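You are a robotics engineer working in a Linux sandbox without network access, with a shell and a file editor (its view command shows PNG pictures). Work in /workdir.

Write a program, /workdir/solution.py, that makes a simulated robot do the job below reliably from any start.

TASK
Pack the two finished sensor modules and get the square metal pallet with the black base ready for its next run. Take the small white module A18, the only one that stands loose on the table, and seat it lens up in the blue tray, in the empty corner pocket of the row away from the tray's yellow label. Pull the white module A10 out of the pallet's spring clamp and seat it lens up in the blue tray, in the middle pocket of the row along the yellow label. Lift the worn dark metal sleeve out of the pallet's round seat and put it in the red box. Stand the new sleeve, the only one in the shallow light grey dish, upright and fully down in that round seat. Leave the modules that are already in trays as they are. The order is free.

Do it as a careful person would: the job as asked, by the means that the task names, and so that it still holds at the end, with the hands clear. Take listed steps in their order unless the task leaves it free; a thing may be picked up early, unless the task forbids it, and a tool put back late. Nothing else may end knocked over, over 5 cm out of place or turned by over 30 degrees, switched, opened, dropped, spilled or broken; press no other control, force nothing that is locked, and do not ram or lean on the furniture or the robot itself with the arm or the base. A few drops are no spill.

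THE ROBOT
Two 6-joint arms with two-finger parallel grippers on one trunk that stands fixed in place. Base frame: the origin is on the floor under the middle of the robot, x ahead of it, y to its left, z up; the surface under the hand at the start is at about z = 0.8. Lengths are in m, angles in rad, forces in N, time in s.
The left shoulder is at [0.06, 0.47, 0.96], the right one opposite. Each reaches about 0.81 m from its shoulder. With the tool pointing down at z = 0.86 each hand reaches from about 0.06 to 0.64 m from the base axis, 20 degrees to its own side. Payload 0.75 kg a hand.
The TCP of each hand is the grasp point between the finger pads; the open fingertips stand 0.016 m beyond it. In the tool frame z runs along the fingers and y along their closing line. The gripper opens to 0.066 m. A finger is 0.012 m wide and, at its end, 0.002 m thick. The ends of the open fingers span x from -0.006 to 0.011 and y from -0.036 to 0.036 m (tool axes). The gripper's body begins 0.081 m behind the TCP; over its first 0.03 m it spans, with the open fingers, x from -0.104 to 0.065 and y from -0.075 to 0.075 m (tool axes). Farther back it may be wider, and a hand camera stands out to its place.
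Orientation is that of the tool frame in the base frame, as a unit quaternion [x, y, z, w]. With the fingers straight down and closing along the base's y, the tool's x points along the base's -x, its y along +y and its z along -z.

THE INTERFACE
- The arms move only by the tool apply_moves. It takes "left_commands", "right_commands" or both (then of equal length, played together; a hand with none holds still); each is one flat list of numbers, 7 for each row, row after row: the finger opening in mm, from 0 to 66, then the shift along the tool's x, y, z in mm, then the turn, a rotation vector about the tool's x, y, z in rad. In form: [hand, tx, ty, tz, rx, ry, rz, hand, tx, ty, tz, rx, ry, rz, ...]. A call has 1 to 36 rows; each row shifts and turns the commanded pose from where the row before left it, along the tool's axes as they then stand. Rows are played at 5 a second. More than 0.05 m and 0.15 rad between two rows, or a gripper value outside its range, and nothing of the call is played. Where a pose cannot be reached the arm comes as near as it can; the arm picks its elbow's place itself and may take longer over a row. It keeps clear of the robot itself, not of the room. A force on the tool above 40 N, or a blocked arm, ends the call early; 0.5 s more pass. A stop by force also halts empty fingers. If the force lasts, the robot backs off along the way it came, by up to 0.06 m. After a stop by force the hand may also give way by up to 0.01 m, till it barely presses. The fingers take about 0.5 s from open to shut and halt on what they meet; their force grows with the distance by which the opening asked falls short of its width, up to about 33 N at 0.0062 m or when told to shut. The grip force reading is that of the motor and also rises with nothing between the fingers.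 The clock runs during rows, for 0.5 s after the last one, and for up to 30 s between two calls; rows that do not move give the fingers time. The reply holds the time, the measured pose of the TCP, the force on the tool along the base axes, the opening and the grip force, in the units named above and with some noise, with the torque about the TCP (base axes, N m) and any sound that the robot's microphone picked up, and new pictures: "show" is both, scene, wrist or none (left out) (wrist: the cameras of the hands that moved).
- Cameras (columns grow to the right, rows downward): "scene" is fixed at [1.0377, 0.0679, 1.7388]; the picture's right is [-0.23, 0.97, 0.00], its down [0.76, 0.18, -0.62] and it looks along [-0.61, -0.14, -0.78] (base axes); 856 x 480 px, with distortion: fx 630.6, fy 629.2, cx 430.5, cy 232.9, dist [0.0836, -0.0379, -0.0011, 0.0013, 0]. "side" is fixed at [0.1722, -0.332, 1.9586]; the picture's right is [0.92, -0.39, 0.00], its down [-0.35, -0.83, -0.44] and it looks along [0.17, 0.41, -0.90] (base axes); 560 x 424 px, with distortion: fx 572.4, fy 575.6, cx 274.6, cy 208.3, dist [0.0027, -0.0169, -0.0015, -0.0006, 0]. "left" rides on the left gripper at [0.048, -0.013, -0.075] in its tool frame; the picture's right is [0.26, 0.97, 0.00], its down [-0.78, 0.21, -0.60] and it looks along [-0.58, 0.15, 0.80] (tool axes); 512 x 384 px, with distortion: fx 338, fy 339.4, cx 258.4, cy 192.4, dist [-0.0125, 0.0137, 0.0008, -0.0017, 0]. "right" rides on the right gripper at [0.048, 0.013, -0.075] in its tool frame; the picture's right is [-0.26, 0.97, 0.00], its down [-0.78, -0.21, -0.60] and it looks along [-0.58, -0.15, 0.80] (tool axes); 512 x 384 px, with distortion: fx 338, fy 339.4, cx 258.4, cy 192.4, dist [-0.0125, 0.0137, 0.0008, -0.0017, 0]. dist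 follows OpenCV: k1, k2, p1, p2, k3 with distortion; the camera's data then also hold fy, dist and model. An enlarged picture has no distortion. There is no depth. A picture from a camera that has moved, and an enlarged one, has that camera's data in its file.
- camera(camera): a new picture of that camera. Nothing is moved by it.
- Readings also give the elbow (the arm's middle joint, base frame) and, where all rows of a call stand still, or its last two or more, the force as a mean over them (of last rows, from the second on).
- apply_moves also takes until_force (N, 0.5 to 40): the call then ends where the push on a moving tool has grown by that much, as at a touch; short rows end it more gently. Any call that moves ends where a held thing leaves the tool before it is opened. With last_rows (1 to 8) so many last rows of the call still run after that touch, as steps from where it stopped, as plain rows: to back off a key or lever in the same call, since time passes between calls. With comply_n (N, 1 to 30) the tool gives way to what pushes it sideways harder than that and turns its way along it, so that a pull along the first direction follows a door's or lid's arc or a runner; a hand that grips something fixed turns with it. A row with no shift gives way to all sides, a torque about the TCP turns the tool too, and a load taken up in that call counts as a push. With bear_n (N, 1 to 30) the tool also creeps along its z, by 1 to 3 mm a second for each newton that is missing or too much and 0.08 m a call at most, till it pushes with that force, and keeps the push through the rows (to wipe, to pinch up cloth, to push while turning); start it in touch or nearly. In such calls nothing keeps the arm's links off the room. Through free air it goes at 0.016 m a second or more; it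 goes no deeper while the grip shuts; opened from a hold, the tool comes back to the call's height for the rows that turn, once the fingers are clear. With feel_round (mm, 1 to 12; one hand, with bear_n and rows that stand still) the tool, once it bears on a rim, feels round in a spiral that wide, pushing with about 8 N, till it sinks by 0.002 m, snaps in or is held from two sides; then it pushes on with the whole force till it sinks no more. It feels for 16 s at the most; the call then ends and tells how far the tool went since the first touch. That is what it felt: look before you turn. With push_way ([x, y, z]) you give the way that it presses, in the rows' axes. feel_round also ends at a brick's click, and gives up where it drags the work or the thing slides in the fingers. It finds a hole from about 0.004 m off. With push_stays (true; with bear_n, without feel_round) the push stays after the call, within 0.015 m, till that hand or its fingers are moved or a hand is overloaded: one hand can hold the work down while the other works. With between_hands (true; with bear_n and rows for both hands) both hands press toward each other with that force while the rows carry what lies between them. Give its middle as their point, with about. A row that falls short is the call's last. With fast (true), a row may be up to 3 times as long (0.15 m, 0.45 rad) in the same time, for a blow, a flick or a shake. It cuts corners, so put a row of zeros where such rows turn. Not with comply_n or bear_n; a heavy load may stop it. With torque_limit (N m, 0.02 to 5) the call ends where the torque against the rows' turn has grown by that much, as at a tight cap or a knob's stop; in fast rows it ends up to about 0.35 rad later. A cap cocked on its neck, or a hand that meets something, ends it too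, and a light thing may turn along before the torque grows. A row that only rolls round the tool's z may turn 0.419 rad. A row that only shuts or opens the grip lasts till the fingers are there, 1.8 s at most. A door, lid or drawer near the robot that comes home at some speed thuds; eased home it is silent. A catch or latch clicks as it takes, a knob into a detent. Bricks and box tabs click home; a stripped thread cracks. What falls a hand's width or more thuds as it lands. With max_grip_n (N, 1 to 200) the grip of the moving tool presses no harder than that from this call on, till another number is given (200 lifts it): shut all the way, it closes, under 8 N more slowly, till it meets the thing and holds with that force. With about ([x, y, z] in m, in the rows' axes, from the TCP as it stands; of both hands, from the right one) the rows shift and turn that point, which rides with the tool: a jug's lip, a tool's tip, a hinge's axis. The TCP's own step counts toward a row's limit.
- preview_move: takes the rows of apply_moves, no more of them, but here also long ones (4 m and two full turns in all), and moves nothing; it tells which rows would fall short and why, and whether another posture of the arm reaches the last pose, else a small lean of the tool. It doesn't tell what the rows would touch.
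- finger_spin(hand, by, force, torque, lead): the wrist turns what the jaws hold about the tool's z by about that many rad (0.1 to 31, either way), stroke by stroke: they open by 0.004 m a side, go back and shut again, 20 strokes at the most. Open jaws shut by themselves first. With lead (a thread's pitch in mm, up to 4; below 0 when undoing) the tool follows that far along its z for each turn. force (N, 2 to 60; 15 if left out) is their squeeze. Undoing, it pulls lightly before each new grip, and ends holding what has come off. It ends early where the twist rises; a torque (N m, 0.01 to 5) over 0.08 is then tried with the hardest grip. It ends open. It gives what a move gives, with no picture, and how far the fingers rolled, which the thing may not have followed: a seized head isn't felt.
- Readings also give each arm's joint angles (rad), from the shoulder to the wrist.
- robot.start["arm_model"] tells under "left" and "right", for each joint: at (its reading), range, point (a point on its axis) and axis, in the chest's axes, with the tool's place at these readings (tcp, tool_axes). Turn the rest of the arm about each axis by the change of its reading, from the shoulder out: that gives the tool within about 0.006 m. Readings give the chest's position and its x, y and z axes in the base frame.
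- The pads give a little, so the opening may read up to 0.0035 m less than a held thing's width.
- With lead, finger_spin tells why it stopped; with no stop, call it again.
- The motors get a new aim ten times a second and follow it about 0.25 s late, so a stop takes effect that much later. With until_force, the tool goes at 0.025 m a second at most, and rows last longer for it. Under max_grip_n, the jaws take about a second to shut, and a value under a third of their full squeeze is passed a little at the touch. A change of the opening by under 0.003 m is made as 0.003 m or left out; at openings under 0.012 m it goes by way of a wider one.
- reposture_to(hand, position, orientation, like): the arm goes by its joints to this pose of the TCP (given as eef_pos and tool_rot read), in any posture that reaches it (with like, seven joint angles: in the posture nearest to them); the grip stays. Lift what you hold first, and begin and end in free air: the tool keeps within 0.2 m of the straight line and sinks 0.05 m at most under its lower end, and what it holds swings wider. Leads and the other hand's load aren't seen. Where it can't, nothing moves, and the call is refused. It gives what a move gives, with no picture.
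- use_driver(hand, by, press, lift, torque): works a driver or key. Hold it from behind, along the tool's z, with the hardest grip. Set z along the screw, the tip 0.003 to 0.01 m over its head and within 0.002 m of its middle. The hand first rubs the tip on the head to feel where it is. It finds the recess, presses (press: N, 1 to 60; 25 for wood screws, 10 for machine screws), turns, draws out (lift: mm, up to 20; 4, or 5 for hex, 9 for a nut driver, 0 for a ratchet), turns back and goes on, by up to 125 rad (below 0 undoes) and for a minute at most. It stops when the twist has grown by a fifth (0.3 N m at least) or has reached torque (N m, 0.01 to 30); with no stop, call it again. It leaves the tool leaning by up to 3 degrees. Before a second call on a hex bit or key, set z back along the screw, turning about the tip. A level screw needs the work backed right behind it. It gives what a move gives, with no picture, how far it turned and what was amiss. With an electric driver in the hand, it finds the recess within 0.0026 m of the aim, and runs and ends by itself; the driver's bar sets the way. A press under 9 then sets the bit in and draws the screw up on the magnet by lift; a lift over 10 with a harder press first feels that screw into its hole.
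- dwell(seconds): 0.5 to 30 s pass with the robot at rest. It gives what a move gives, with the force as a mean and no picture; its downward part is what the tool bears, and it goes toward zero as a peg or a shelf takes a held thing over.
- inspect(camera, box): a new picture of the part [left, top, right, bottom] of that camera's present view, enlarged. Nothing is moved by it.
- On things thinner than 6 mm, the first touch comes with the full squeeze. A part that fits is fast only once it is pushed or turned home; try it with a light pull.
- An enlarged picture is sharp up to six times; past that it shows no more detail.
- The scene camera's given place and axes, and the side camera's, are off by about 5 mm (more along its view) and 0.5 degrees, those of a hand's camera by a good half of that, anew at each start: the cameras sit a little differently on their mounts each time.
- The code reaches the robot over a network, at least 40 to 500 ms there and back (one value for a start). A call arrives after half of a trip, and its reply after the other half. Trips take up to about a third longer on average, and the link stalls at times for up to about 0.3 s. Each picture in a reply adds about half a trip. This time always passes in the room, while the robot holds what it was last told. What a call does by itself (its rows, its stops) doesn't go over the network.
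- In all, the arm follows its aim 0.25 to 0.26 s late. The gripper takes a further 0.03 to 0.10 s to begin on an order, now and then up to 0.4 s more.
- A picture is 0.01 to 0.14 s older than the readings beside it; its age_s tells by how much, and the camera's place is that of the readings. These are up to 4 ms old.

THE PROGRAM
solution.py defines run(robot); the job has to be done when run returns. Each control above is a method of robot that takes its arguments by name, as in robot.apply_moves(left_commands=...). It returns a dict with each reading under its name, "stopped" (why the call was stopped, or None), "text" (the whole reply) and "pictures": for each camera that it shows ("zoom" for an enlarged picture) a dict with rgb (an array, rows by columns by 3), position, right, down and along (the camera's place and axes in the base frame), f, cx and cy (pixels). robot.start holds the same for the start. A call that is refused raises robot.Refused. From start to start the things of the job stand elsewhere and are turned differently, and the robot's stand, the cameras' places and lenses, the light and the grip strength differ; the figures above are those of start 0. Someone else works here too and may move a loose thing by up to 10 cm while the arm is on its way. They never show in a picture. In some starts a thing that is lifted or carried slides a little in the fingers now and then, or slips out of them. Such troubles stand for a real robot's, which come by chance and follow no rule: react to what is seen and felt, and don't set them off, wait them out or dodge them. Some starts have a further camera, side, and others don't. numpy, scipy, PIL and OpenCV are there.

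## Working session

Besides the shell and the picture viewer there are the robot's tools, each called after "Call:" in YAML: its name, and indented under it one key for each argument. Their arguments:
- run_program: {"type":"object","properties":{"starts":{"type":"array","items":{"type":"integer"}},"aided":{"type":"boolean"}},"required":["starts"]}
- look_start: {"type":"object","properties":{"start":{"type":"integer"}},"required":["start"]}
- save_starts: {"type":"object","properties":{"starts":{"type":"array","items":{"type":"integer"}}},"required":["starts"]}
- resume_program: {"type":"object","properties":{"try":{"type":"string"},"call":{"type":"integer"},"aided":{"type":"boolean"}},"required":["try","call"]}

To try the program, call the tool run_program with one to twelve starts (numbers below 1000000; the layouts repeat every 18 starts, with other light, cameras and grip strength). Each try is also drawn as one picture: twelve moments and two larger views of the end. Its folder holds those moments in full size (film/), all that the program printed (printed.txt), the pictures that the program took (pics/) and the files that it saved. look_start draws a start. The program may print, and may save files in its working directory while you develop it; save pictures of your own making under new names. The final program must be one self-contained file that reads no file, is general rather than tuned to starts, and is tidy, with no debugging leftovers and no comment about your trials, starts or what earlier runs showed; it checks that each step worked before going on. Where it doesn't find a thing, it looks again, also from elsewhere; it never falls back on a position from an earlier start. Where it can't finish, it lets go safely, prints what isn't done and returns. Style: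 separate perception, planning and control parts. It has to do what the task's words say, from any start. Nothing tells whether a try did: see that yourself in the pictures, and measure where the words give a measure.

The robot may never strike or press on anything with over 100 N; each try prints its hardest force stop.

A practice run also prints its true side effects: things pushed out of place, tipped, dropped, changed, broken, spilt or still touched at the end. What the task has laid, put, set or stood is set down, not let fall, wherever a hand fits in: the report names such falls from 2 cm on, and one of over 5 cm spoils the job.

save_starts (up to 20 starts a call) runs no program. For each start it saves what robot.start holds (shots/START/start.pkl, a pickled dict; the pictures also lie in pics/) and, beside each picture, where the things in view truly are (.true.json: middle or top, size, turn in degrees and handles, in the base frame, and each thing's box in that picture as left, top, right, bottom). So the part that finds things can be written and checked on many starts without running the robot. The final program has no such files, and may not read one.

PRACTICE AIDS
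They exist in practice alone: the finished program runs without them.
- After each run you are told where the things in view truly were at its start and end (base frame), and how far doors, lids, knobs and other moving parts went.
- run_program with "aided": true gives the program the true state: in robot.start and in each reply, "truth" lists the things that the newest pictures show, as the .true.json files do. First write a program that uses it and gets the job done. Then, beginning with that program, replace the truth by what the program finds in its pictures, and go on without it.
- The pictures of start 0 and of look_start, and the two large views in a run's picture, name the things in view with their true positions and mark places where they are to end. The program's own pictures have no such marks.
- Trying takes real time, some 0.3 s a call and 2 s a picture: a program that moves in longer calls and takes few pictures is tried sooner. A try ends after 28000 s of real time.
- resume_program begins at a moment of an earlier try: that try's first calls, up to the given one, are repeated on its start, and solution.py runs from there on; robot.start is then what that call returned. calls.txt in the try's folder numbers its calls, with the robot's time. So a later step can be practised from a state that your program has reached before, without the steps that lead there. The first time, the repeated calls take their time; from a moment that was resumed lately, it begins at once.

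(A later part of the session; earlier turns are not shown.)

```bash
cd /workdir; cat src/p1_geometry.py src/p2_shape.py src/p3a_models.py src/p3b_kinematics.py
```

```text
"""Packs two sensor modules into the blue tray and changes the sleeve of the pallet.

Parts: geometry, shapes of the things, perception, planning, control, the job.
Poses are 4x4 matrices. The shapes are written in millimetres, all else in metres.
"""
import itertools
import math

import cv2
import numpy as np
from scipy.spatial import ConvexHull
from scipy.spatial.transform import Rotation

MM = 0.001
DEG = math.pi / 180
TABLE = 0.8
EX, EY, EZ = np.eye(3)


# ======================================================================== geometry

def unit(v):
    v = np.asarray(v, float)
    return v / (np.linalg.norm(v, axis=-1, keepdims=True) + 1e-12)


def rot(vector):
    return cv2.Rodrigues(np.asarray(vector, float))[0]


def rotvec(matrix):
    return Rotation.from_matrix(matrix).as_rotvec()


def pose(position=(0, 0, 0), rotation=np.eye(3)):
    T = np.eye(4)
    T[:3, :3], T[:3, 3] = rotation, position
    return T


def standing(x, y, yaw=0.0, z=TABLE):
    return pose((x, y, z), rot(yaw * EZ))


def inverse(T):
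    return pose(-T[:3, :3].T @ T[:3, 3], T[:3, :3].T)


def apply(T, points):
    return np.asarray(points, float) @ T[:3, :3].T + T[:3, 3]


def shifted(T, shift):
    return pose(shift) @ T


def twist(step):
    """The small motion (shift, turn) as a pose."""
    return pose(step[:3], rot(step[3:]))


def difference(A, B):
    """The motion (shift, turn), in the axes of A, that leads from A to B."""
    D = inverse(A) @ B
    return np.concatenate([D[:3, 3], rotvec(D[:3, :3])])


def adjoint(T):
    """Carries a small motion from the frame T into the frame that T is given in."""
    R = T[:3, :3]
    A = np.zeros((6, 6))
    A[:3, :3] = A[3:, 3:] = R
    A[:3, 3:] = np.cross(T[:3, 3], R.T).T
    return A


def spread(shift, turn):
    """Covariance of a small motion with these standard deviations."""
    return np.diag(np.concatenate([np.broadcast_to(shift, 3), np.broadcast_to(turn, 3)]) ** 2)


def yaw_of(T):
    return math.atan2(T[1, 0], T[0, 0])


def angle_between(a, b):
    return math.acos(float(np.clip(unit(a) @ unit(b), -1, 1)))


def wrap(angle):
    return (angle + math.pi) % (2 * math.pi) - math.pi


class Solid:
    """A convex body, kept as its corners and as the planes n.x + d <= 0."""

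    def __init__(self, corners, planes=None):
        self.corners = np.asarray(corners, float)
        if planes is None:
            planes = ConvexHull(self.corners).equations
            planes = planes[np.unique(planes.round(5) + 0.0, axis=0, return_index=True)[1]]
        self.planes = planes

    @staticmethod
    def box(xs, ys, zs):
        return Solid(np.array(list(itertools.product(xs, ys, zs))) * MM)

    @staticmethod
    def round(x, y, radius, zs, top_radius=None):
        angles = np.arange(16) * math.pi / 8
        rings = zip(zs, (radius, top_radius or radius))
        return Solid(np.array([(x + r * math.cos(a), y + r * math.sin(a), z)
                               for z, r in rings for a in angles]) * MM)

    def moved(self, T):
        normals = self.planes[:, :3] @ T[:3, :3].T
        return Solid(apply(T, self.corners), np.c_[normals, self.planes[:, 3] - normals @ T[:3, 3]])

    def distance(self, points):
        """Distance of points from the body (a lower bound near its edges; below 0 inside)."""
        return (points @ self.planes[:, :3].T + self.planes[:, 3]).max(axis=-1)

    def hides(self, eye, points, grown):
        """Which lines of sight from the eye to the points pass through the body."""
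        at_eye = self.planes[:, :3] @ eye + self.planes[:, 3] - grown
        at_points = points @ self.planes[:, :3].T + self.planes[:, 3] - grown
        slope = at_points - at_eye
        crossing = -at_eye / np.where(np.abs(slope) < 1e-12, 1e-12, slope)
        enters = np.where(slope < 0, crossing, 0).max(axis=1)
        leaves = np.where(slope >= 0, crossing, 1).min(axis=1)
        return np.maximum(enters, 0) < np.minimum(leaves, 1)


# ======================================================================== shapes

# How the colour (log RGB) inside an edge differs from the colour outside; zeros if not known.
ANY = np.zeros(3)
BRIGHT = unit([1, 1, 1])
DARK = -BRIGHT
GREEN = unit([-0.8, 0.7, -0.1])
DEEP_GREEN = unit([-1, -0.4, -0.7])
BLUE = unit([-1, -0.2, 0.7])
YELLOW = unit([1, 0.5, -0.8])
RED = unit([0.5, -0.8, -0.8])
# Some edges only show where their outward side faces the eye, others only where it faces away.
NEAR, FAR = 1, -1


class Shape:
    """What a thing looks like: points along its edges, and the bodies that can hide them.

    Each edge keeps the `detail` in force when it was added: how wide the feature is that it bounds.
    """

    def __init__(self, spacing):
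        self.spacing = spacing
        self.detail = 100
        self.rows = np.zeros((0, 14))
        self.solids = []
        self.barrels = []
        self.patches = []

    @staticmethod
    def _rows(points, along, outward, tone, only=0, detail=100):
        parts = np.broadcast_arrays(points * MM, unit(along), unit(outward), tone)
        return np.c_[np.hstack(parts), np.tile((only, detail * MM), (len(points), 1))]

    def _add(self, *edge):
        self.rows = np.vstack([self.rows, self._rows(*edge, self.detail)])

    def _count(self, length):
        return max(2, round(length / self.spacing))

    def line(self, a, b, outward=EZ, tone=ANY, trim=0.5, only=0):
        a, b = np.array(a, float), np.array(b, float)
        length = np.linalg.norm(b - a)
        count = self._count(length - 2 * trim)
        steps = trim + (np.arange(count) + 0.5) / count * (length - 2 * trim)
        self._add(a + steps[:, None] * unit(b - a), b - a, outward, tone, only)

    def rectangle(self, xs, ys, z, tone=ANY, trim=0.5, below=False, sides="xXyY", only=0):
        """The outline of a level face; with below, the lower edges of four upright faces."""
        (x0, x1), (y0, y1) = xs, ys
        edges = {"x": ((x0, y0, z), (x0, y1, z), -EX), "X": ((x1, y0, z), (x1, y1, z), EX),
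                 "y": ((x0, y0, z), (x1, y0, z), -EY), "Y": ((x0, y1, z), (x1, y1, z), EY)}
        for a, b, outward in (edges[side] for side in sides):
            self.line(a, b, -EZ if below else outward, tone, trim, only)

    def circle(self, x, y, z, radius, tone=ANY, only=0):
        count = max(8, self._count(2 * math.pi * radius))
        angles = np.arange(count) * 2 * math.pi / count
        radial = np.c_[np.cos(angles), np.sin(angles), np.zeros(count)]
        self._add((x, y, z) + radius * radial, np.cross(EZ, radial), radial, tone, only)

    def block(self, xs, ys, zs, top=ANY, foot=ANY, upright=True, trim=0.5):
        self.solids.append(Solid.box(xs, ys, zs))
        if top is not None:
            self.rectangle(xs, ys, zs[1], top, trim)
        if foot is not None:
            self.rectangle(xs, ys, zs[0], foot, trim, below=True)
        if upright:
            for x, y in itertools.product(xs, ys):
                self.line((x, y, zs[0]), (x, y, zs[1]), EX, ANY, trim)

    def barrel(self, x, y, radius, zs, tone=ANY):
        """An upright cylinder, whose outline depends on where it is seen from."""
        self.solids.append(Solid.round(x, y, radius, zs))
        self.barrels.append((np.array([x, y, 0.0]) * MM, radius * MM, zs, tone))

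    def paint(self, xs, ys, z, hue):
        """A level patch whose colour (log RGB) leans well toward a hue."""
        grid = itertools.product(np.linspace(*xs, 4), np.linspace(*ys, 8), [z])
        self.patches.append((np.array(list(grid)) * MM, hue))

    def edges_from(self, eye):
        """Rows of (point, direction, outward, tone, near or far, detail) as seen from the eye."""
        rows = [self.rows]
        for centre, radius, (z0, z1), tone in self.barrels:
            toward = (eye - centre) * (1, 1, 0)
            cosine = radius / max(np.linalg.norm(toward), 1e-6)
            if cosine > 0.7:
                continue
            count = self._count(z1 - z0)
            heights = z0 + (np.arange(count) + 0.5) / count * (z1 - z0)
            for sine in (math.sqrt(1 - cosine ** 2), -math.sqrt(1 - cosine ** 2)):
                outward = cosine * unit(toward) + sine * np.cross(EZ, unit(toward))
                points = (centre + radius * outward) / MM + heights[:, None] * EZ
                rows.append(self._rows(points, EZ, outward, tone))
        return np.vstack(rows)


LENS = 3.56


class Kind:
    """A sort of thing: its look, its bulk and the turn after which it looks about the same.

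    `proof` is the evidence that a close look must give before it counts as found.
    """

    def __init__(self, shape, hull, period=2 * math.pi, proof=0.25):
        self.shape, self.hull, self.period, self.proof = shape, hull, period, proof
        self.sought = self
        corners = np.vstack([solid.corners for solid in hull])
        self.corners = corners
        self.middle = (corners.min(axis=0) + corners.max(axis=0)) / 2
        self.radius = np.linalg.norm(corners[:, :2], axis=1).max()


def module_kind():
    """The origin is in the middle of the foot, and x points to the end with the lens."""
    s, lens = Shape(1.0), LENS
    s.solids += [Solid.box((-17, 17), (-11, 11), (0, 3.4)), Solid.box((-15.8, 15.8), (-9.6, 9.6), (3.4, 10.5)),
                 Solid.round(lens, 0, 8.2, (11, 14.5), 7.4), Solid.box((7.5, 13.5), (0.5, 5), (13, 25))]
    s.detail = 2.5
    s.rectangle((-17, 17), (-10.8, 10.8), 0.25, GREEN, below=True, sides="xXY")
    s.rectangle((-16.3, 16.3), (-10.9, 10.9), 3.4, -DEEP_GREEN, trim=2, below=True, sides="xXy")
    s.detail = 100
    s.rectangle((-16.45, 16.45), (-10.2, 10.2), 11.0, BRIGHT, trim=2, sides="xyY", only=FAR)
    s.rectangle((-16.15, 16.15), (-9.9, 9.9), 10.9, BRIGHT, trim=2, sides="xyY", only=NEAR)
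    s.rectangle((-15.33, -5.51), (-9.05, -0.59), 12.13, DEEP_GREEN)
    s.rectangle((12.5, 16.27), (-1.16, 7.08), 12.67, DARK, sides="XyY")
    s.circle(lens, 0, 12.44, 7.86, DARK, NEAR)
    s.circle(lens, 0, 15.49, 7.86, DARK, FAR)
    s.circle(lens, 0, 16.93, 7.38, DARK, NEAR)
    s.barrel(lens, 0, 4.82, (19, 26), DARK)
    s.circle(lens, 0, 25.79, 5.11, ANY, FAR)
    s.circle(lens, 0, 27, 3.83, DARK)
    return Kind(s, [Solid.box((-17, 17), (-11, 11), (0, 12)), Solid.round(lens, 0, 8, (12, 27), 5.5)])


def sleeve_kind(bore):
    s = Shape(1.0)
    s.barrel(0, 0, 7.3, (1.5, 21.5))
    s.circle(0, 0, 0.2, 7.3, ANY, NEAR)
    s.circle(0, 0, 23.0, bore, DARK)
    if bore < 6:
        s.circle(0, 0, 23.2, 7.3, ANY, FAR)
    return Kind(s, [Solid.round(0, 0, 7.4, (0, 23.2))], period=0)


def tray_kind():
    """The yellow label lies on the side of -x."""
    s = Shape(2.5)
    s.solids.append(Solid.box((-59.5, 59.5), (-84.5, 84.5), (0, 4)))
    s.rectangle((-59.8, 59.8), (-81, 81), 4.44, BLUE, sides="xX", only=FAR)
    s.rectangle((-59.8, 59.8), (-84.9, 84.9), 1.5, BLUE, below=True)
    s.rectangle((-57, -48.8), (-23.1, 23.1), 5.75, YELLOW)
    s.paint((-40, 50), (-70, 70), 5, (-1, 0, 1))
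    s.paint((-55, -51), (-21, 21), 5.75, (0.5, 0.5, -1))
    hull = [Solid.box((-60, 60), (-85, 85), (0, 5)), Solid.box((-42, 42), (-75, 75), (5, 9))]
    for sign in (1, -1):
        hull.append(Solid.box((-59.8, 59.8), (sign * 82.1, sign * 84.9), (5, 14)))
        s.solids.append(hull[-1])
        s.line((-59.8, sign * 84.9, 14), (59.8, sign * 84.9, 14), sign * EY, BLUE, 2, FAR)
    s.detail = 2.3
    for sign in (1, -1):
        s.line((-59.8, sign * 82.1, 14), (59.8, sign * 82.1, 14), -sign * EY, BRIGHT, 2, NEAR)
    for x, y, sign in itertools.product((-27, 27), (-54, 0, 54), (1, -1)):
        for xs, ys, long_sides in ((sorted((x + sign * 12.73, x + sign * 14.9)), (y - 11.7, y + 11.7), "xX"),
                                   ((x - 8.5, x + 8.5), sorted((y + sign * 18.52, y + sign * 21.03)), "yY")):
            s.solids.append(Solid.box(xs, ys, (5, 8)))
            s.rectangle(xs, ys, 9.0, BRIGHT, only=FAR)
            s.rectangle(xs, ys, 8.8, BRIGHT, only=NEAR)
            s.rectangle(xs, ys, 4.9, DARK, below=True, sides=long_sides)
    return Kind(s, hull, proof=0.16)


def pallet_kind():
    """The spring clamp lies on the side of -x."""
    s = Shape(2.5)
    s.solids += [Solid.box((-80, 80), (-80, 80), (18, 44)), Solid.box((-79, 77), (-78, 78), (44, 47)),
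                 Solid.box((-50, -19), (-43, 38), (47, 58)), Solid.round(21, 12, 11.2, (47, 47.5))]
    s.rectangle((-79.6, 77.3), (-78.1, 78.1), 47)
    for x, y, z, radius in ((59.8, 58.1, 47, 5.44), (12.8, -60.1, 47, 5.44), (32.5, -60.1, 47, 2.3),
                            (-36.2, -55.1, 69, 4), (-36.2, 53.2, 62, 4), (21, 12, 51.2, 8.6)):
        s.circle(x, y, z, radius, DARK)
    s.circle(21, 12, 51.2, 11.45)
    s.circle(21, 12, 47, 11.45, ANY, NEAR)
    first = len(s.solids)
    s.block((-13.3, 31.7), (-52.9, -44), (48, 54.3), foot=None, upright=False)
    s.block((-54.1, -16.4), (-64.9, -43.6), (47, 69))
    s.block((-18.7, -11.3), (-43.6, 38.2), (47, 68.1))
    s.block((-54.1, -50.8), (-43.6, 38.2), (47, 68.1), upright=False)
    s.block((-54.1, -20.4), (38.2, 76.1), (47, 62))
    s.block((-16.1, 11.5), (52.3, 74.1), (47, 65.5), top=None, foot=BRIGHT, upright=False, trim=2)
    s.rectangle((-16.1, -5), (52.3, 74.1), 65.5, BRIGHT, 2)
    s.rectangle((0.4, 11.5), (52.3, 74.1), 65.5, BRIGHT, 2)
    return Kind(s, [Solid.box((-80, 80), (-80, 80), (0, 47)), Solid.box((-54, -12), (-44, 38), (47, 62.3)),
                    Solid.box((-54, -46), (44, 76), (47, 72)), Solid.round(21, 12, 11.5, (47, 51.2))] + s.solids[first:], proof=0.33)


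def tub_kind(x, y, height, wall, floor, tone):
    s = Shape(2.5)
    for sign in (1, -1):
        s.solids += [Solid.box((sign * (x - 2), sign * (x - 0.7)), (0.7 - y, y - 0.7), (0, height - 1)),
                     Solid.box((0.7 - x, x - 0.7), (sign * (y - 2), sign * (y - 0.7)), (0, height - 1))]
    s.rectangle((-x, x), (-y, y), height, tone, 6, only=FAR)
    if tone is BRIGHT:
        s.rectangle((-x, x), (-y, y), height + 0.5, tone, 6, only=NEAR)
    else:
        s.rectangle((-x, x), (-y, y), 0.4, tone, 6, below=True)
        s.paint((-30, 30), (-40, 40), height / 2, (1, -1, 0))
    s.detail = wall
    s.rectangle((wall - x, x - wall), (wall - y, y - wall), height + 0.2, DARK, 4)
    hull = [Solid.box((-x, x), (-y, y), (0, floor))]
    for sign in (1, -1):
        hull += [Solid.box((sign * (x - 3), sign * x), (-y, y), (0, height)),
                 Solid.box((-x, x), (sign * (y - 3), sign * y), (0, height))]
    return Kind(s, hull, math.pi, proof=0.16)


def dish_kind():
    """From afar its thin rim shows as a bright line, which is wider than the rim itself."""
    kind, line = tub_kind(55, 40, 16, 2.7, 4, BRIGHT), Shape(2.5)
    for grown, tone in ((1.5, BRIGHT), (-4.2, DARK)):
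        line.rectangle((-55 - grown, 55 + grown), (-40 - grown, 40 + grown), 16, tone, 6)
    kind.sought, kind.proof = Kind(line, kind.hull, kind.period), 0.48
    return kind


def post_foot(height):
    s = Shape(4)
    s.solids.append(Solid.box((-19, 19), (-19, 19), (0, 620)))
    for face in (EX, -EX, EY, -EY):
        side = np.cross(EZ, face)
        s.line(20 * (face + side) + 8 * EZ, 20 * (face + side) + height * EZ)
        for sign in (1, -1):
            foot = 20 * face + sign * 4.2 * side
            s.line(foot + 10 * EZ, foot + height * EZ, sign * side, DARK)
    s.spacing = 1.5
    s.rectangle((-20.4, 20.4), (-50.8, 50.8), 4, BRIGHT, sides="yY")
    for sign in (1, -1):
        s.rectangle((-20.4, 20.4), sorted((sign * 20, sign * 50.8)), 4, BRIGHT, sides="xX")
    return s


def post_kind():
    """The tall post on the bench, with its terminal box on the side of +x."""
    s = post_foot(160)
    s.spacing = 4
    s.block((20.3, 121.9), (-26.4, 16.8), (205, 325), trim=6)
    kind = Kind(s, [Solid.box((-20, 20), (-20, 20), (0, 640)), Solid.box((20, 125), (-50, 20), (185, 345)),
                    Solid.box((20, 80), (-55, 10), (0, 640)), Solid.box((-20, 20), (-50, 50), (0, 4)),
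                    Solid.box((-10, 4), (-43, 43), (0, 11))])
    kind.sought = Kind(post_foot(40), [Solid.box((-20, 20), (-50, 50), (0, 20))], math.pi)
    return kind


MODULE, TRAY, PALLET, POST = module_kind(), tray_kind(), pallet_kind(), post_kind()
NEW_SLEEVE, WORN_SLEEVE = sleeve_kind(5.5), sleeve_kind(6.05)
DISH, BOX = dish_kind(), tub_kind(40, 55.5, 33.7, 2, 3, RED)

# Places on the things, each in the frame of its thing.
POCKETS = {(row, place): standing(row * 27 * MM, place * 54 * MM, -90 * DEG, 5 * MM)
           for row in (-1, 1) for place in (-1, 0, 1)}
CLAMP = standing(-29.9 * MM, -3.9 * MM, -90 * DEG, 58.8 * MM)
SEAT, PALLET_TOP = standing(21 * MM, 12 * MM, 0, 47 * MM), standing(55 * MM, -28 * MM, 0, 47 * MM)
DISH_FLOOR, BOX_FLOOR = standing(0, 0, 0, 4.2 * MM), standing(0, 0, 0, 3 * MM)

# The gripper, in the tool's frame. TIP lies between the fingertips.
TIP = np.array([2.5, 0, 15.5]) * MM


def finger_solids(opening):
    solids = []
    for sign in (1, -1):
        tip = [(x, y, 15.5) for x in (-2.4, 7.5) for y in (0, 1.8)]
        knee = [(x, y, -41) for x in (-22, 19) for y in (5.5, 26)]
        root = list(itertools.product((-27, 30), (4, 26), (-44, -82)))
        for corners in (tip + knee, knee + root):
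            solids.append(Solid((np.array(corners) * MM + opening / 2 * EY) * (1, sign, 1)))
    return solids


def finger_shape(opening):
    """The outlines of the fingers as the hand's camera sees them."""
    s = Shape(1.2)
    for sign in (1, -1):
        inner, outer, back, edge, shoulder = (
            (np.array(point) + (opening / MM / 2 - 0.08) * EY) * (1, sign, 1)
            for point in ((-2.18, 0, 15.16), (7.31, 0, 15.16), (-12.9, 3.02, -14), (7.31, 3.04, 15.16),
                          (13.18, 15.82, -14)))
        s.line(inner, outer, -sign * EY, DARK, 1)
        s.line(inner, back, (-1, -sign, 0), DARK, 1)
        s.line(edge, shoulder, (1, sign, 1), DARK, 1)
    return s


def palm_solids(side):
    """The rail, the wrist, the block on its bracket and the small camera."""
    camera_y = -13 if side == "left" else 13
    rail = [(x, y, z) for z in (-81, -103) for sign in (1, -1)
            for x, y in ((-24, sign * 75), (22, sign * 75), (-34, sign * 20), (28, sign * 20))]
    block = [(x, y, z) for y in (-23, 23) for x, z in ((-104, -96), (-64, -113), (-74, -141), (-115, -123))]
    return [Solid(np.array(rail) * MM), Solid(np.array(block) * MM),
            Solid.box((-70, 24), (-20, 20), (-115, -138)), Solid.round(0, 0, 34, (-103, -215)),
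            Solid.box((42, 63), (camera_y - 10, camera_y + 10), (-74, -94))]


PLATFORM = Solid.box((-200, 172), (-610, 610), (780, 836))


# ======================================================================== kinematics

SIDES = ("left", "right")
SHOULDER = {"left": np.array([0.06, 0.47, 0.96]), "right": np.array([0.06, -0.47, 0.96])}
UPPER_ARM, FOREARM, HAND = np.array([0.05955, 0, 0.3]), 0.3, 0.1998
STRAIGHT_ELBOW = math.atan2(UPPER_ARM[0], UPPER_ARM[2])
LOWEST = np.array([-3.05, -1.81, STRAIGHT_ELBOW + 0.15, -3.05, 0.15, -3.05])
HIGHEST = np.array([3.05, 1.22, 3.1, 3.05, 2.19, 3.05])
POINTING_DOWN = np.diag([-1.0, 1.0, -1.0])


def turned(axis, angles):
    return Rotation.from_rotvec(np.reshape(angles, (-1, 1)) * axis).as_matrix().reshape(np.shape(angles) + (3, 3))


def links(side, q):
    """Poses of upper arm, forearm and tool for joint angles of any array shape."""
    q = np.moveaxis(np.asarray(q, float), -1, 0)
    frames = np.tile(np.eye(4), (3,) + q[0].shape + (1, 1))
    upper = turned(EZ, q[0]) @ turned(EY, q[1])
    fore = upper @ turned(EY, q[2])
    tool = fore @ turned(EZ, q[3]) @ turned(EY, q[4]) @ turned(EZ, q[5])
    elbow = SHOULDER[side] + upper @ UPPER_ARM
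    frames[..., :3, :3] = upper, fore, tool
    frames[0, ..., :3, 3], frames[1, ..., :3, 3] = SHOULDER[side], elbow
    frames[2, ..., :3, 3] = elbow + FOREARM * fore[..., 2] + HAND * tool[..., 2]
    return frames


def forward(side, q):
    return links(side, q)[2]


def jacobian(side, q):
    """How the tool moves, in its own axes, with each joint."""
    T = forward(side, q)
    return np.array([difference(T, moved) for moved in forward(side, q + 1e-4 * np.eye(6))]).T / 1e-4


def joints_for(side, T):
    """Joint angles, elbow up, for tool poses of any array shape; out of reach, the elbow is straight."""
    x, y, z = np.moveaxis(T[..., :3, 3] - HAND * T[..., :3, 2] - SHOULDER[side], -1, 0)
    upper = np.linalg.norm(UPPER_ARM)
    bend = np.arccos(np.clip((x * x + y * y + z * z - upper ** 2 - FOREARM ** 2) / (2 * upper * FOREARM), -1, 1))
    waist, elbow = np.arctan2(y, x), bend + STRAIGHT_ELBOW
    shoulder = (np.arctan2(np.hypot(x, y), z) - STRAIGHT_ELBOW
                - np.arctan2(FOREARM * np.sin(bend), upper + FOREARM * np.cos(bend)))
    M = np.swapaxes(turned(EZ, waist) @ turned(EY, shoulder + elbow), -1, -2) @ T[..., :3, :3]
    return np.stack([waist, shoulder, elbow, np.arctan2(M[..., 1, 2], M[..., 0, 2]),
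                     np.arccos(np.clip(M[..., 2, 2], -1, 1)), np.arctan2(M[..., 2, 1], -M[..., 2, 0])], axis=-1)


def within_limits(q, margin=0.0):
    return ((q >= LOWEST + margin) & (q <= HIGHEST - margin)).all(axis=-1)


def read_joints(side, reply):
    """The six joint angles of a reply, made finer by the reading of the tool's place."""
    q = np.array(reply[side + "_joint angles"], float)[[0, 1, 3, 4, 5, 6]]
    q *= (-1, 1, 1, -1, 1, -1) if side == "left" else 1
    T = forward(side, q)
    J = T[:3, :3] @ jacobian(side, q)[:3]
    miss = np.array(reply[side + "_eef_pos"]) - T[:3, 3]
    return q + J.T @ np.linalg.solve(J @ J.T + 0.02 * np.eye(3), miss)
```

```bash
cd /workdir; cat src/p4_perception.py src/p5_world.py
```

```text
# ======================================================================== perception

class View:
    """A picture with its camera. Other bodies that stand in the way go into `screens`."""

    def __init__(self, picture, camera=None):
        self.camera = camera
        self.rgb = np.asarray(picture["rgb"])
        axes = np.array([picture["right"], picture["down"], picture["along"]], float).T
        u, _, vt = np.linalg.svd(axes)
        self.pose = pose(picture["position"], u @ vt)
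        self.focal = np.array([picture["f"], picture.get("fy", picture["f"])], float)
        self.centre = np.array([picture["cx"], picture["cy"]], float) - 0.5
        self.lens = np.array(picture.get("dist", np.zeros(5)), float)
        self.size = np.array(self.rgb.shape[1::-1])
        self.tones = np.log(self.rgb.astype(np.float32) + 20)
        self.screens = []
        self._slopes = {}

    def project(self, points):
        """Pixels of points, and their depths."""
        local = (np.asarray(points, float) - self.pose[:3, 3]) @ self.pose[:3, :3]
        depth = local[..., 2]
        x, y = np.clip(np.moveaxis(local[..., :2], -1, 0) / np.maximum(depth, 1e-4), -5, 5)
        k1, k2, p1, p2, k3 = self.lens
        r2 = np.minimum(x * x + y * y, 1.3)
        radial = 1 + r2 * (k1 + r2 * (k2 + r2 * k3))
        bent = np.stack([x * radial + 2 * p1 * x * y + p2 * (r2 + 2 * x * x),
                         y * radial + 2 * p2 * x * y + p1 * (r2 + 2 * y * y)], axis=-1)
        return bent * self.focal + self.centre, depth

    def on_level(self, pixels, z):
        """Where the lines of sight through these pixels meet the level z."""
        matrix = np.array([[self.focal[0], 0, self.centre[0]], [0, self.focal[1], self.centre[1]], [0, 0, 1]])
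        flat = cv2.undistortPoints(np.asarray(pixels, float).reshape(-1, 1, 2), matrix, self.lens)[:, 0]
        rays = np.c_[flat, np.ones(len(flat))] @ self.pose[:3, :3].T
        eye = self.pose[:3, 3]
        return eye + rays * ((z - eye[2]) / np.minimum(rays[:, 2], -0.05))[:, None]

    def inside(self, pixels, margin=2):
        return ((pixels >= margin) & (pixels <= self.size - 1 - margin)).all(axis=-1)

    def screened(self, points):
        hidden = np.zeros(len(points), bool)
        for solid in self.screens:
            hidden |= solid.hides(self.pose[:3, 3], points, 0.4 * MM)
        return hidden

    def slopes(self, blur):
        """Steps of the tones along the columns and the rows, for edges of this width."""
        if blur not in self._slopes:
            soft = cv2.GaussianBlur(self.tones, (0, 0), blur)
            gain = 2.5 * math.hypot(blur, 1.0) / 8
            self._slopes[blur] = (cv2.Sobel(soft, cv2.CV_32F, 1, 0) * gain,
                                  cv2.Sobel(soft, cv2.CV_32F, 0, 1) * gain)
        return self._slopes[blur]


def sample(image, pixels):
    """The image's values at pixels of any array shape."""
    flat = pixels.reshape(-1, 2).astype(np.float32)
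    padded = np.vstack([flat, np.zeros((-len(flat) % 512, 2), np.float32)]).reshape(-1, 512, 2)
    values = cv2.remap(image, padded, None, cv2.INTER_LINEAR, borderMode=cv2.BORDER_CONSTANT)
    return values.reshape(padded.shape[0] * 512, -1)[:len(flat)].reshape(pixels.shape[:-1] + (-1,))


def thinned(items, most):
    return items[np.linspace(0, len(items) - 1, most).astype(int)] if len(items) > most else items


class Outline:
    """The edge points of a shape that a view shows, with the shape at a given pose."""

    def __init__(self, view, shape, T, most=700, blur=1.0, clipped=True):
        eye = apply(inverse(T), view.pose[:3, 3])
        rows = shape.edges_from(eye)
        sight = unit(eye - rows[:, :3])
        keep = np.abs((sight * rows[:, 3:6]).sum(axis=1)) < 0.93
        keep &= (sight * rows[:, 6:9]).sum(axis=1) * rows[:, 12] >= 0.08 * np.abs(rows[:, 12])
        pixels, depth = view.project(apply(T, rows[:, :3]))
        widths = rows[:, 13] * np.abs((np.cross(rows[:, 3:6], rows[:, 6:9]) * sight).sum(axis=1))
        keep = np.flatnonzero(keep & (widths * view.focal[0] > 2 * blur * depth))
        keep = thinned(keep, 3 * most)
        for solid in shape.solids:
            keep = keep[~solid.hides(eye, rows[keep, :3] + 0.3 * MM * sight[keep], -0.15 * MM)]
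        whole = max(len(keep), 1)
        if clipped:
            keep = keep[(depth[keep] > 0.03) & view.inside(pixels[keep], 3)]
            keep = keep[~view.screened(apply(T, rows[keep, :3]))]
        rows, self.share = rows[thinned(keep, most)], len(keep) / whole
        self.view, self.rows, self.tones = view, rows, rows[:, 9:12]
        self.place(T)

    def __len__(self):
        return len(self.rows)

    def place(self, T):
        self.points = apply(T, self.rows[:, :3])
        self.pixels, self.depth = self.view.project(self.points)
        along, outward = (self.view.project(apply(T, self.rows[:, :3] + 1e-4 * self.rows[:, k:k + 3]))[0]
                          - self.pixels for k in (3, 6))
        normals = unit(along[:, ::-1] * (1, -1))
        self.normals = normals * np.where((normals * outward).sum(axis=1) < 0, -1, 1)[:, None]

    def steps(self, pixels, blur):
        """Step of the tones across each edge point (points, trials, 2), and how large it is along."""
        gx, gy = (sample(image, pixels) for image in self.view.slopes(blur))
        nx, ny = self.normals.T[:, :, None, None].astype(np.float32)
        across, along = gx * nx + gy * ny, gx * ny - gy * nx
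        signed = -(across * self.tones[:, None].astype(np.float32)).sum(axis=2)
        across = np.where(self.tones.any(axis=1)[:, None], signed, np.linalg.norm(across, axis=2))
        return across, np.linalg.norm(along, axis=2)

    def likeness(self, pixels, blur):
        """From about -1 to 1: how well the picture shows each edge point at each trial pixel."""
        across, along = self.steps(pixels, blur)
        return (across - along) / (np.abs(across) + along + 0.15)

    def matches(self, reach, blur=0.8):
        """For each point, how far out along its normal the picture's edge lies, and a weight."""
        offsets = np.arange(-math.ceil(2.5 * reach) - 1, math.ceil(2.5 * reach) + 1.01, 0.5)
        across, along = self.steps(self.pixels[:, None] + offsets[:, None] * self.normals[:, None], blur)
        before, here, after = across[:, :-2], across[:, 1:-1], across[:, 2:]
        peak = (here > before) & (here >= after) & (here > 0.04)
        found = offsets[1:-1] + 0.25 * (after - before) / np.maximum(2 * here - before - after, 1e-6)
        clear = np.clip((here - along[:, 1:-1]) / (np.abs(here) + 0.15), 0, 1)
        weight = np.where(peak, clear ** 2 * np.exp(-0.5 * np.minimum((found / reach) ** 2, 60)), 0)
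        total = weight.sum(axis=1)
        return (weight * np.where(peak, found, 0)).sum(axis=1) / (total + 1e-9), total / (total + 0.15)

    def gradients(self, T):
        """How each point moves along its normal, in pixels, with a small motion of the shape."""
        view = self.view
        local = apply(inverse(view.pose), self.points)
        depth = np.maximum(local[:, 2], 0.02)
        pull = self.normals * view.focal / depth[:, None]
        pull = np.c_[pull, -(pull * local[:, :2]).sum(axis=1) / depth]
        pull = pull @ view.pose[:3, :3].T @ T[:3, :3]
        return np.c_[pull, np.cross(self.rows[:, :3], pull)]


class Fit:
    """A pose with its covariance; how well, how many and what share of the edge points are seen there."""

    def __init__(self, T, covariance, score=0.0, count=0, share=0.0):
        self.pose, self.covariance, self.score, self.count, self.share = T, covariance, score, count, share

    @property
    def evidence(self):
        return self.score * math.sqrt(self.share)


def refine(view, shape, prior, start=None, reach=4.0):
    """Pulls the shape's edges onto the picture's, weighed against the prior."""
    T = prior.pose if start is None else start
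    belief = np.linalg.inv(prior.covariance)
    information = belief
    for width in np.geomspace(reach, 0.9, 4):
        outline = Outline(view, shape, T)
        if len(outline) < 12:
            return Fit(prior.pose, prior.covariance)
        noise = np.hypot(1.2, 0.4 * MM * view.focal[0] / outline.depth)
        for _ in range(3):
            offsets, weights = outline.matches(width)
            J = outline.gradients(T)
            weighted = J.T * (weights / noise ** 2)
            information = belief + weighted @ J
            T = T @ twist(np.linalg.solve(information, weighted @ offsets - belief @ difference(prior.pose, T)))
            outline.place(T)
    score = outline.likeness(outline.pixels[:, None], 1.0).mean()
    return Fit(T, np.linalg.inv(information), float(score), len(outline), outline.share)


def as_seen(view, shape, T):
    """The edges of a shape at T that the view shows clearly, each put exactly where it is shown."""
    outline = Outline(view, shape, T)
    for reach in (1.2, 0.7, 0.5):
        offsets, _ = outline.matches(reach)
        shifts = outline.normals * (offsets * outline.depth / view.focal[0])[:, None]
        outline.rows[:, :3] += shifts @ view.pose[:3, :2].T @ T[:3, :3]
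        outline.place(T)
    seen = Shape(shape.spacing)
    seen.rows = outline.rows[outline.likeness(outline.pixels[:, None], 1.0)[:, 0] > 0.3]
    seen.rows[:, 12] = 0
    return seen


def best_shifts(view, shape, T, reach, blur, count=1):
    """Slides the shape's outline over the picture; the best (likeness, pose) pairs."""
    outline = Outline(view, shape, T, most=160, blur=blur)
    if len(outline) < 12:
        return []
    line = np.arange(-math.ceil(reach / blur), math.ceil(reach / blur) + 1) * blur
    shifts = np.stack(np.meshgrid(line, line), axis=-1)
    scores = outline.likeness(outline.pixels[:, None] + shifts.reshape(1, -1, 2), blur).mean(axis=0)
    scores = scores.reshape(shifts.shape[:2])
    peaks = np.argwhere(scores >= cv2.dilate(scores, np.ones((3, 3))))
    peaks = peaks[np.argsort(-scores[tuple(peaks.T)])[:count]]
    scale = outline.depth.mean() / view.focal
    return [(scores[i, j], shifted(T, view.pose[:3, :2] @ (shifts[i, j] * scale))) for i, j in peaks]


def locate(view, shape, prior):
    """The best fit of a shape within the reach of the prior."""
    T, C = prior.pose, prior.covariance
    outline = Outline(view, shape, T, most=60, clipped=False)
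    if not len(outline) or not view.inside(outline.pixels, -150).any():
        return Fit(T, C)
    J = outline.gradients(T)[view.inside(outline.pixels, -150)]
    doubt = min(math.sqrt(np.percentile(((J @ C) * J).sum(axis=1), 80)), 50)
    starts, blur = [T], 1.0
    if doubt > 1.5:
        size = np.ptp(np.clip(outline.pixels, 0, view.size), axis=0).max() / 2
        blur = float(np.clip(round(min(doubt / 2, size / 12), 0), 1, 3))
        centre = outline.rows[:, :3].mean(axis=0)
        variances, axes = np.linalg.eigh(C[3:, 3:])
        found = best_shifts(view, shape, T, 3 * doubt, blur, 2)
        for variance, axis in zip(variances[1:], axes.T[1:]):
            step = 2.5 * blur / max(size, 10)
            for angle in np.arange(step, min(2.2 * math.sqrt(variance), 5.5 * step), step):
                for turn in (angle * axis, -angle * axis):
                    about_centre = pose(centre) @ pose(rotation=rot(turn)) @ pose(-centre)
                    found += best_shifts(view, shape, T @ about_centre, 3 * doubt, blur)
        starts += [start for _, start in sorted(found, key=lambda pair: -pair[0])[:3]]
    belief = np.linalg.inv(C)

    def merit(fit):
        step = difference(T, fit.pose)
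        return fit.evidence - 0.002 * step @ belief @ step

    return max((refine(view, shape, prior, start, 2 * blur) for start in starts), key=merit)


def overhead(view, xs, ys, z, cell):
    """The view redrawn as if the camera looked straight down, and which of its pixels are real."""
    eye = view.pose[:3, 3]
    x, y = np.meshgrid(np.arange(*xs, cell), np.arange(*ys, cell), indexing="ij")
    pixels, depth = view.project(np.stack([x, y, np.full_like(x, z)], axis=-1))
    shrink = cell * view.focal[0] / max(np.median(depth), 0.1)
    soft = cv2.GaussianBlur(view.rgb, (0, 0), 0.4 * shrink) if shrink > 1.2 else view.rgb
    picture = {"rgb": cv2.remap(soft, pixels.astype(np.float32), None, cv2.INTER_LINEAR),
               "position": eye, "right": EY, "down": EX, "along": -EZ, "f": (eye[2] - z) / cell,
               "cx": (eye[1] - ys[0]) / cell + 0.5, "cy": (eye[0] - xs[0]) / cell + 0.5}
    real = (view.inside(pixels) & (depth > 0.03)).astype(np.uint8)
    return View(picture), cv2.erode(real, np.ones((7, 7), np.uint8)).astype(np.float32)


def sweep(view, kind, stance, xs, ys, count):
    """Tries a thing at every place and turn within an area; the likeliest poses, best first."""
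    cell = float(np.clip(kind.radius / 28, 0.9 * MM, 3 * MM))
    rim = kind.radius + 0.02 + kind.middle[2]
    z = TABLE + stance[2, 3] + kind.middle[2]
    flat, real = overhead(view, (xs[0] - rim, xs[1] + rim), (ys[0] - rim, ys[1] + rim), z, cell)
    gx, gy = flat.slopes(1.1)
    pad = int(rim / cell)
    maps = {}

    def likeness_map(sector, tone):
        if (sector, tone) not in maps:
            nx, ny = math.cos(sector * math.pi / 8), math.sin(sector * math.pi / 8)
            across, along = gx * nx + gy * ny, np.linalg.norm(gx * ny - gy * nx, axis=2)
            across = -(across @ np.float32(tone)) if any(tone) else np.linalg.norm(across, axis=2)
            maps[sector, tone] = np.pad(real * (across - along) / (np.abs(across) + along + 0.15), pad)
        return maps[sector, tone]

    tile = 0.35 * (view.pose[2, 3] - z)
    turns = np.arange(0, kind.period, 3 * cell / kind.radius) if kind.period else [0.0]
    found = []
    borders = [np.linspace(*span, math.ceil((span[1] - span[0]) / tile) + 1) for span in (xs, ys)]
    for (x0, x1), (y0, y1) in itertools.product(*(zip(line, line[1:]) for line in borders)):
        rows, columns = (math.ceil(span / 2 / cell) for span in (x1 - x0, y1 - y0))
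        for turn in turns:
            T = standing((x0 + x1) / 2, (y0 + y1) / 2, turn) @ stance
            outline = Outline(flat, kind.shape, T, most=110, clipped=False)
            sectors = np.round(np.arctan2(*outline.normals.T[::-1]) * 8 / math.pi).astype(int) % 16
            total = np.zeros((2 * rows + 1, 2 * columns + 1), np.float32)
            for (u, v), sector, tone in zip(np.round(outline.pixels).astype(int) + pad, sectors, outline.tones):
                part = likeness_map(sector, tuple(tone))[max(v - rows, 0):v + rows + 1,
                                                         max(u - columns, 0):u + columns + 1]
                if part.shape == total.shape:
                    total += part
            peaks = np.argwhere(total >= cv2.dilate(total, np.ones((9, 9))))
            for i, j in peaks[np.argsort(-total[tuple(peaks.T)])[:count]]:
                found.append((total[i, j] / max(len(outline), 40),
                              shifted(T, ((i - rows) * cell, (j - columns) * cell, 0))))
< truncated lines 288-352 >
...cell = 1.5 * MM
    flat, real = overhead(view, xs, ys, TABLE + 0.014, cell)
    level = cv2.GaussianBlur(flat.tones.mean(axis=2), (0, 0), 1.8)
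    depth = cv2.morphologyEx(level, cv2.MORPH_BLACKHAT, np.ones((17, 17)))
    depth *= real * (1 - covered(flat, view.screens))
    peaks = np.argwhere((depth >= cv2.dilate(depth, np.ones((21, 21)))) & (depth > 0.2))
    return peaks * cell + (xs[0], ys[0]), depth[tuple(peaks.T)]


class Clutter:
    """A map of the table: where it was seen bare, and how high unknown things may stand on it."""

    CELL, CORNER, CELLS, TALLEST = 0.01, np.array([0.15, -0.7]), (75, 140), 0.09

    def __init__(self):
        self.places = self.CORNER + (np.moveaxis(np.indices(self.CELLS), 0, -1) + 0.5) * self.CELL
        self.bare = np.zeros(self.CELLS, bool)
        self.bound = np.full(self.CELLS, self.TALLEST, np.float32)
        self.suspect = np.zeros(self.CELLS, bool)
        self.heights = np.zeros(self.CELLS, np.float32)

    def add(self, view, known_solids):
        bare = np.float32(bare_table(view))
        known = np.float32(cv2.dilate(covered(view, view.screens + known_solids), np.ones((17, 17))))
        filled = np.ones(self.CELLS, bool)
        for height in np.arange(0, self.TALLEST, 0.01):
            pixels, _ = view.project(np.dstack([self.places, np.full(self.CELLS, TABLE + height)]))
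            empty, explained = (sample(mask, pixels)[..., 0] > 0.5 for mask in (bare, known))
            if height == 0:
                self.bare |= empty & ~explained
                self.suspect |= view.inside(pixels) & ~empty & ~explained
            self.bound[filled & empty] = np.minimum(self.bound[filled & empty], height)
            filled &= ~empty
        heights = cv2.morphologyEx(self.bound * self.suspect, cv2.MORPH_OPEN, np.ones((2, 2)), anchor=(0, 0))
        self.heights = cv2.dilate(heights, np.ones((3, 3)))

    def at(self, layer, points):
        cells = np.clip(((points[..., :2] - self.CORNER) / self.CELL).astype(int), 0, np.array(self.CELLS) - 1)
        return layer[cells[..., 0], cells[..., 1]]


class Belief:
    """A Kalman filter over named poses and vectors.

    `ties` are dicts {name: matrix}, which give some error as a sum over the errors of the named values.
    """

    def __init__(self):
        self.values, self.spans, self.covariance = {}, {}, np.zeros((0, 0))

    def __getitem__(self, name):
        return self.values[name]

    def _matrix(self, ties, rows):
        H = np.zeros((rows, len(self.covariance)))
        for name, matrix in ties.items():
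            H[:, self.spans[name]] = matrix
        return H

    def set(self, name, value, covariance, ties=None):
        size = len(covariance)
        if name not in self.spans:
            self.spans[name] = slice(len(self.covariance), len(self.covariance) + size)
            self.covariance = np.pad(self.covariance, (0, size))
        span, H = self.spans[name], self._matrix(ties or {}, size)
        shared = H @ self.covariance
        self.covariance[span], self.covariance[:, span] = shared, shared.T
        self.covariance[span, span] = shared @ H.T + covariance
        self.values[name] = value

    def loosen(self, covariance, effects):
        """Allows for an unseen change, which moves each named value by its matrix in `effects`."""
        G = self._matrix({name: matrix.T for name, matrix in effects.items()}, len(covariance)).T
        self.covariance += G @ covariance @ G.T

    def covariance_of(self, ties):
        H = self._matrix(ties, 6)
        return H @ self.covariance @ H.T

    def learn(self, ties, before, step, after):
        """Takes in that the tied error, so far of covariance `before`, is `step` with covariance `after`."""
        gain = self.covariance @ self._matrix(ties, 6).T @ np.linalg.inv(before)
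        self.covariance -= gain @ (before - after) @ gain.T
        self.covariance = (self.covariance + self.covariance.T) / 2
        change = gain @ step
        for name, value in self.values.items():
            part = change[self.spans[name]]
            self.values[name] = value @ twist(part) if value.ndim == 2 else value + part


def resting(T, shift, turn, sink=0.2 * MM, lean=0.15 * DEG):
    """Covariance, in a thing's axes, of its pose on a level surface."""
    A = adjoint(pose(rotation=T[:3, :3].T))
    return A @ spread((shift, shift, sink), (lean, lean, turn)) @ A.T


class Hand:
    """What is known of one arm: its last reading, its camera's mount and what it holds."""

    def __init__(self, side, start):
        self.side = side
        self.joints, self.opening = read_joints(side, start), start[side + "_opening"]
        self.mount = self.given_mount = inverse(forward(side, self.joints)) @ View(start["pictures"][side]).pose
        self.mount_score = 0.2
        self.held, self.hold, self.sight = None, None, None
        self.palm = palm_solids(side)


class World:
    """Where the things and the hands truly are, as far as the pictures tell.

    The error of each arm is modelled as six joint offsets and a shift of its shoulder.
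    """

    SEEN, CLEAR = 0.2, 0.3
    ARM_ERROR = np.diag(np.r_[np.array([1.0, 1.0, 1.5, 3.0, 3.0, 3.0]) * DEG, np.full(3, 4 * MM)] ** 2)

    def __init__(self, start):
        self.belief = Belief()
        self.kinds, self.hosts, self.lost, self.clutter = {}, {}, {}, Clutter()
        self.hands = {side: Hand(side, start) for side in SIDES}
        self.given = {name: View(start["pictures"][name]).pose for name in ("scene", "side")
                      if name in start["pictures"]}
        for side in SIDES:
            self.belief.set(side, np.zeros(9), self.ARM_ERROR)
        for name, T in self.given.items():
            self.belief.set(name, T, spread((5 * MM, 5 * MM, 8 * MM), 0.5 * DEG))
        for side in SIDES:
            self.calibrate(View(start["pictures"][side], side))

    def __getitem__(self, name):
        for side, hand in self.hands.items():
            if hand.held == name:
                return self.tool(side) @ hand.hold
        return self.belief[name]

    def __contains__(self, name):
        return name in self.kinds

    # ---- the arms

    def frames(self, side, q=None):
        """True poses of upper arm, forearm and tool at these readings."""
        error = self.belief[side]
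        return pose(error[6:]) @ links(side, (self.hands[side].joints if q is None else q) + error[:6])

    def tool(self, side, q=None):
        return self.frames(side, q)[2]

    def joints_for(self, side, T):
        """The readings at which the tool truly has these poses."""
        error = self.belief[side]
        return joints_for(side, pose(-error[6:]) @ T) - error[:6]

    def take_reading(self, reply):
        for side, hand in self.hands.items():
            joints = read_joints(side, reply)
            way = np.abs(joints - hand.joints)
            if way.max() > 0.002:
                drift = np.r_[0.0008 + 0.01 * way + 0.003 * way[:5].max(), np.full(3, 0.0002 + 0.002 * way.max())]
                self.belief.loosen(np.diag(drift ** 2), {side: np.eye(9)})
            hand.joints, hand.opening = joints, reply[side + "_opening"]

    def arm_solids(self, side):
        hand, (upper, fore, tool) = self.hands[side], self.frames(side)
        return [solid.moved(tool) for solid in hand.palm + finger_solids(hand.opening)] + [
            Solid.box((-35, 85), (-50, 50), (-60, 330)).moved(upper),
            Solid.box((-30, 30), (-45, 45), (-30, 320)).moved(fore)]

    # ---- the things

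    def lying_about(self):
        return [name for name in self.kinds if all(hand.held != name for hand in self.hands.values())]

    def hulls(self, but=None):
        return [solid.moved(self[name]) for name in self.lying_about() if name != but
                for solid in self.kinds[name].hull]

    def enter(self, name, kind, T, covariance, host=None):
        """Notes a thing; one that rests on a host shares the host's error."""
        ties = {host: adjoint(inverse(T) @ self[host])} if host else None
        self.kinds[name], self.hosts[name] = kind, host
        self.belief.set(name, T, covariance, ties)
        for guest, (guest_kind, stance) in self.lost.pop(name, {}).items():
            self.enter(guest, guest_kind, T @ stance, resting(stance, 1.5 * MM, 3 * DEG), name)

    def guests(self, host):
        return [name for name in self.lying_about() if self.hosts[name] == host]

    def unsettle(self, name, shift, turn):
        """Allows for a thing having slid and turned on its ground, with all that rests on it."""
        effects = {other: adjoint(inverse(self[other]) @ self[name]) for other in [name] + self.guests(name)}
        self.belief.loosen(resting(self[name], shift, turn), effects)

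    def lose(self, name):
        """Takes a thing off the map, with what rests on it; its last pose is kept."""
        self.belief.values[name] = self[name]
        self.lost[name] = {guest: (self.kinds.pop(guest), inverse(self[name]) @ self[guest])
                           for guest in self.guests(name)}
        self.kinds.pop(name)
        for hand in self.hands.values():
            if hand.held == name:
                hand.held = self.hosts[name] = None

    # ---- the cameras

    def view(self, camera, picture):
        view = View(picture, camera)
        self.aim(view)
        return view

    def aim(self, view, but=None):
        """Gives the view its camera's pose as now believed, and the bodies in its way."""
        hand = self.hands.get(view.camera)
        if hand:
            tool = self.tool(hand.side)
            view.pose = tool @ hand.mount
            view.screens = [solid.moved(tool) for solid in finger_solids(hand.opening)]
        else:
            view.pose = self.belief[view.camera]
            view.screens = [solid for side in SIDES for solid in self.arm_solids(side)]
        for name, kind in self.kinds.items():
            if name != but:
                view.screens += [solid.moved(self[name]) for solid in kind.shape.solids]

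    def camera_ties(self, camera, T):
        """How the camera's error seems to move a thing at T."""
        if camera in self.given:
            return {camera: -adjoint(inverse(T) @ self.belief[camera])}
        tool = self.tool(camera)
        J = np.c_[jacobian(camera, self.hands[camera].joints + self.belief[camera][:6]),
                  np.vstack([tool[:3, :3].T, np.zeros((3, 3))])]
        return {camera: -adjoint(inverse(T) @ tool) @ J}

    def try_pose(self, view, kind, T, covariance, ties=None):
        """Fits a thing that may be at T, without believing it yet."""
        ties = {**self.camera_ties(view.camera, T), **(ties or {})}
        blur = spread(0.15 * MM + 0.002 * kind.radius, (1 * MM / kind.radius + 0.01) * 0.1)
        prior = Fit(T, self.belief.covariance_of(ties) + covariance + blur)
        return prior, locate(view, kind.shape, prior), ties

    def observe(self, view, name, least=SEEN):
        """Looks for a known thing near its believed pose, and learns from it if it is seen."""
        self.aim(view, but=name)
        prior, fit, ties = self.try_pose(view, self.kinds[name], self[name], 0, {name: np.eye(6)})
        if fit.score >= least and fit.count >= 25:
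            if not self.kinds[name].period:
                fit.pose = fit.pose @ standing(0, 0, -difference(prior.pose, fit.pose)[5], 0)
            self.belief.learn(ties, prior.covariance, difference(prior.pose, fit.pose), fit.covariance)
            seen = inverse(view.pose) @ fit.pose
            self.aim(view, but=name)
            rest = difference(inverse(view.pose) @ self[name], seen)
            if np.linalg.norm(difference(prior.pose, fit.pose)[:3]) > 4 * MM:
                self.belief.learn(ties, prior.covariance, rest, prior.covariance)
        return fit

    def observe_widely(self, view, name):
        """Looks farther out for a thing, as if it had been nudged or the arm's error had changed."""
        kept = self.belief.covariance.copy()
        self.belief.loosen(self.ARM_ERROR / 4, {view.camera: np.eye(9)})
        self.unsettle(name, 4 * MM, 6 * DEG)
        fit = self.observe(view, name, least=self.CLEAR)
        if fit.score < self.CLEAR or fit.count < 25:
            self.belief.covariance = kept
            return False
        return True

    def in_sight(self, view, name):
        """The share of a thing's edges that the view should show."""
        self.aim(view, but=name)
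        return Outline(view, self.kinds[name].shape, self[name], most=100).share

    def calibrate(self, view):
        """Finds how the camera sits on its hand, from the outlines of the empty fingers."""
        hand = self.hands[view.camera]
        view.pose, view.screens = hand.given_mount, []
        A = adjoint(view.pose)
        fit = locate(view, finger_shape(hand.opening), Fit(np.eye(4), A @ spread(3 * MM, 0.3 * DEG) @ A.T))
        if fit.score > hand.mount_score:
            hand.mount, hand.mount_score = inverse(fit.pose) @ view.pose, fit.score
        self.aim(view)
        return fit

    def take_hold(self, view, name):
        """Notes that the hand has closed on a thing, and how that looks from its camera."""
        hand = self.hands[view.camera]
        self.aim(view, but=name)
        hand.sight = as_seen(view, self.kinds[name].shape, self[name])
        hand.held, hand.hold = name, inverse(self.tool(hand.side)) @ self[name]

    def let_go(self, view, host, level):
        """Notes how a thing has settled as the fingers opened: upright on a level, or otherwise."""
        hand = self.hands[view.camera]
        name, T = hand.held, self[hand.held]
        self.aim(view, but=name)
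        upright = standing(*T[:2, 3], yaw_of(T), level)
        settled = locate(view, hand.sight, Fit(upright, resting(upright, MM, 2 * DEG, 0.6 * MM, 0.7 * DEG)))
        askew = locate(view, hand.sight, Fit(T, spread(2.5 * MM, 7 * DEG)))
        hand.held = None
        if settled.evidence > askew.evidence - 0.15:
            T = standing(*settled.pose[:2, 3], yaw_of(settled.pose), level)
            self.enter(name, self.kinds[name], T, resting(T, 0.7 * MM, DEG), host)
        else:
            self.enter(name, self.kinds[name], askew.pose, spread(MM, 3 * DEG), host)

    def observe_held(self, view):
        """Follows the held thing if it has slid or swung between the fingers; the fit that is believed."""
        hand = self.hands[view.camera]
        self.aim(view, but=hand.held)
        A = adjoint(inverse(hand.hold) @ pose(TIP))
        still, slid = (locate(view, hand.sight, Fit(self[hand.held], A @ spread(shift, turn) @ A.T)) for shift, turn in (
            (0.15 * MM, 0.3 * DEG), (np.array([3, 0.3, 3]) * MM, np.array([1, 8, 1]) * DEG)))
        if slid.evidence < max(still.evidence + 0.15, 0.3) or still.evidence > 0.5:
            return still
        hand.hold = inverse(self.tool(hand.side)) @ slid.pose
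        return slid
```

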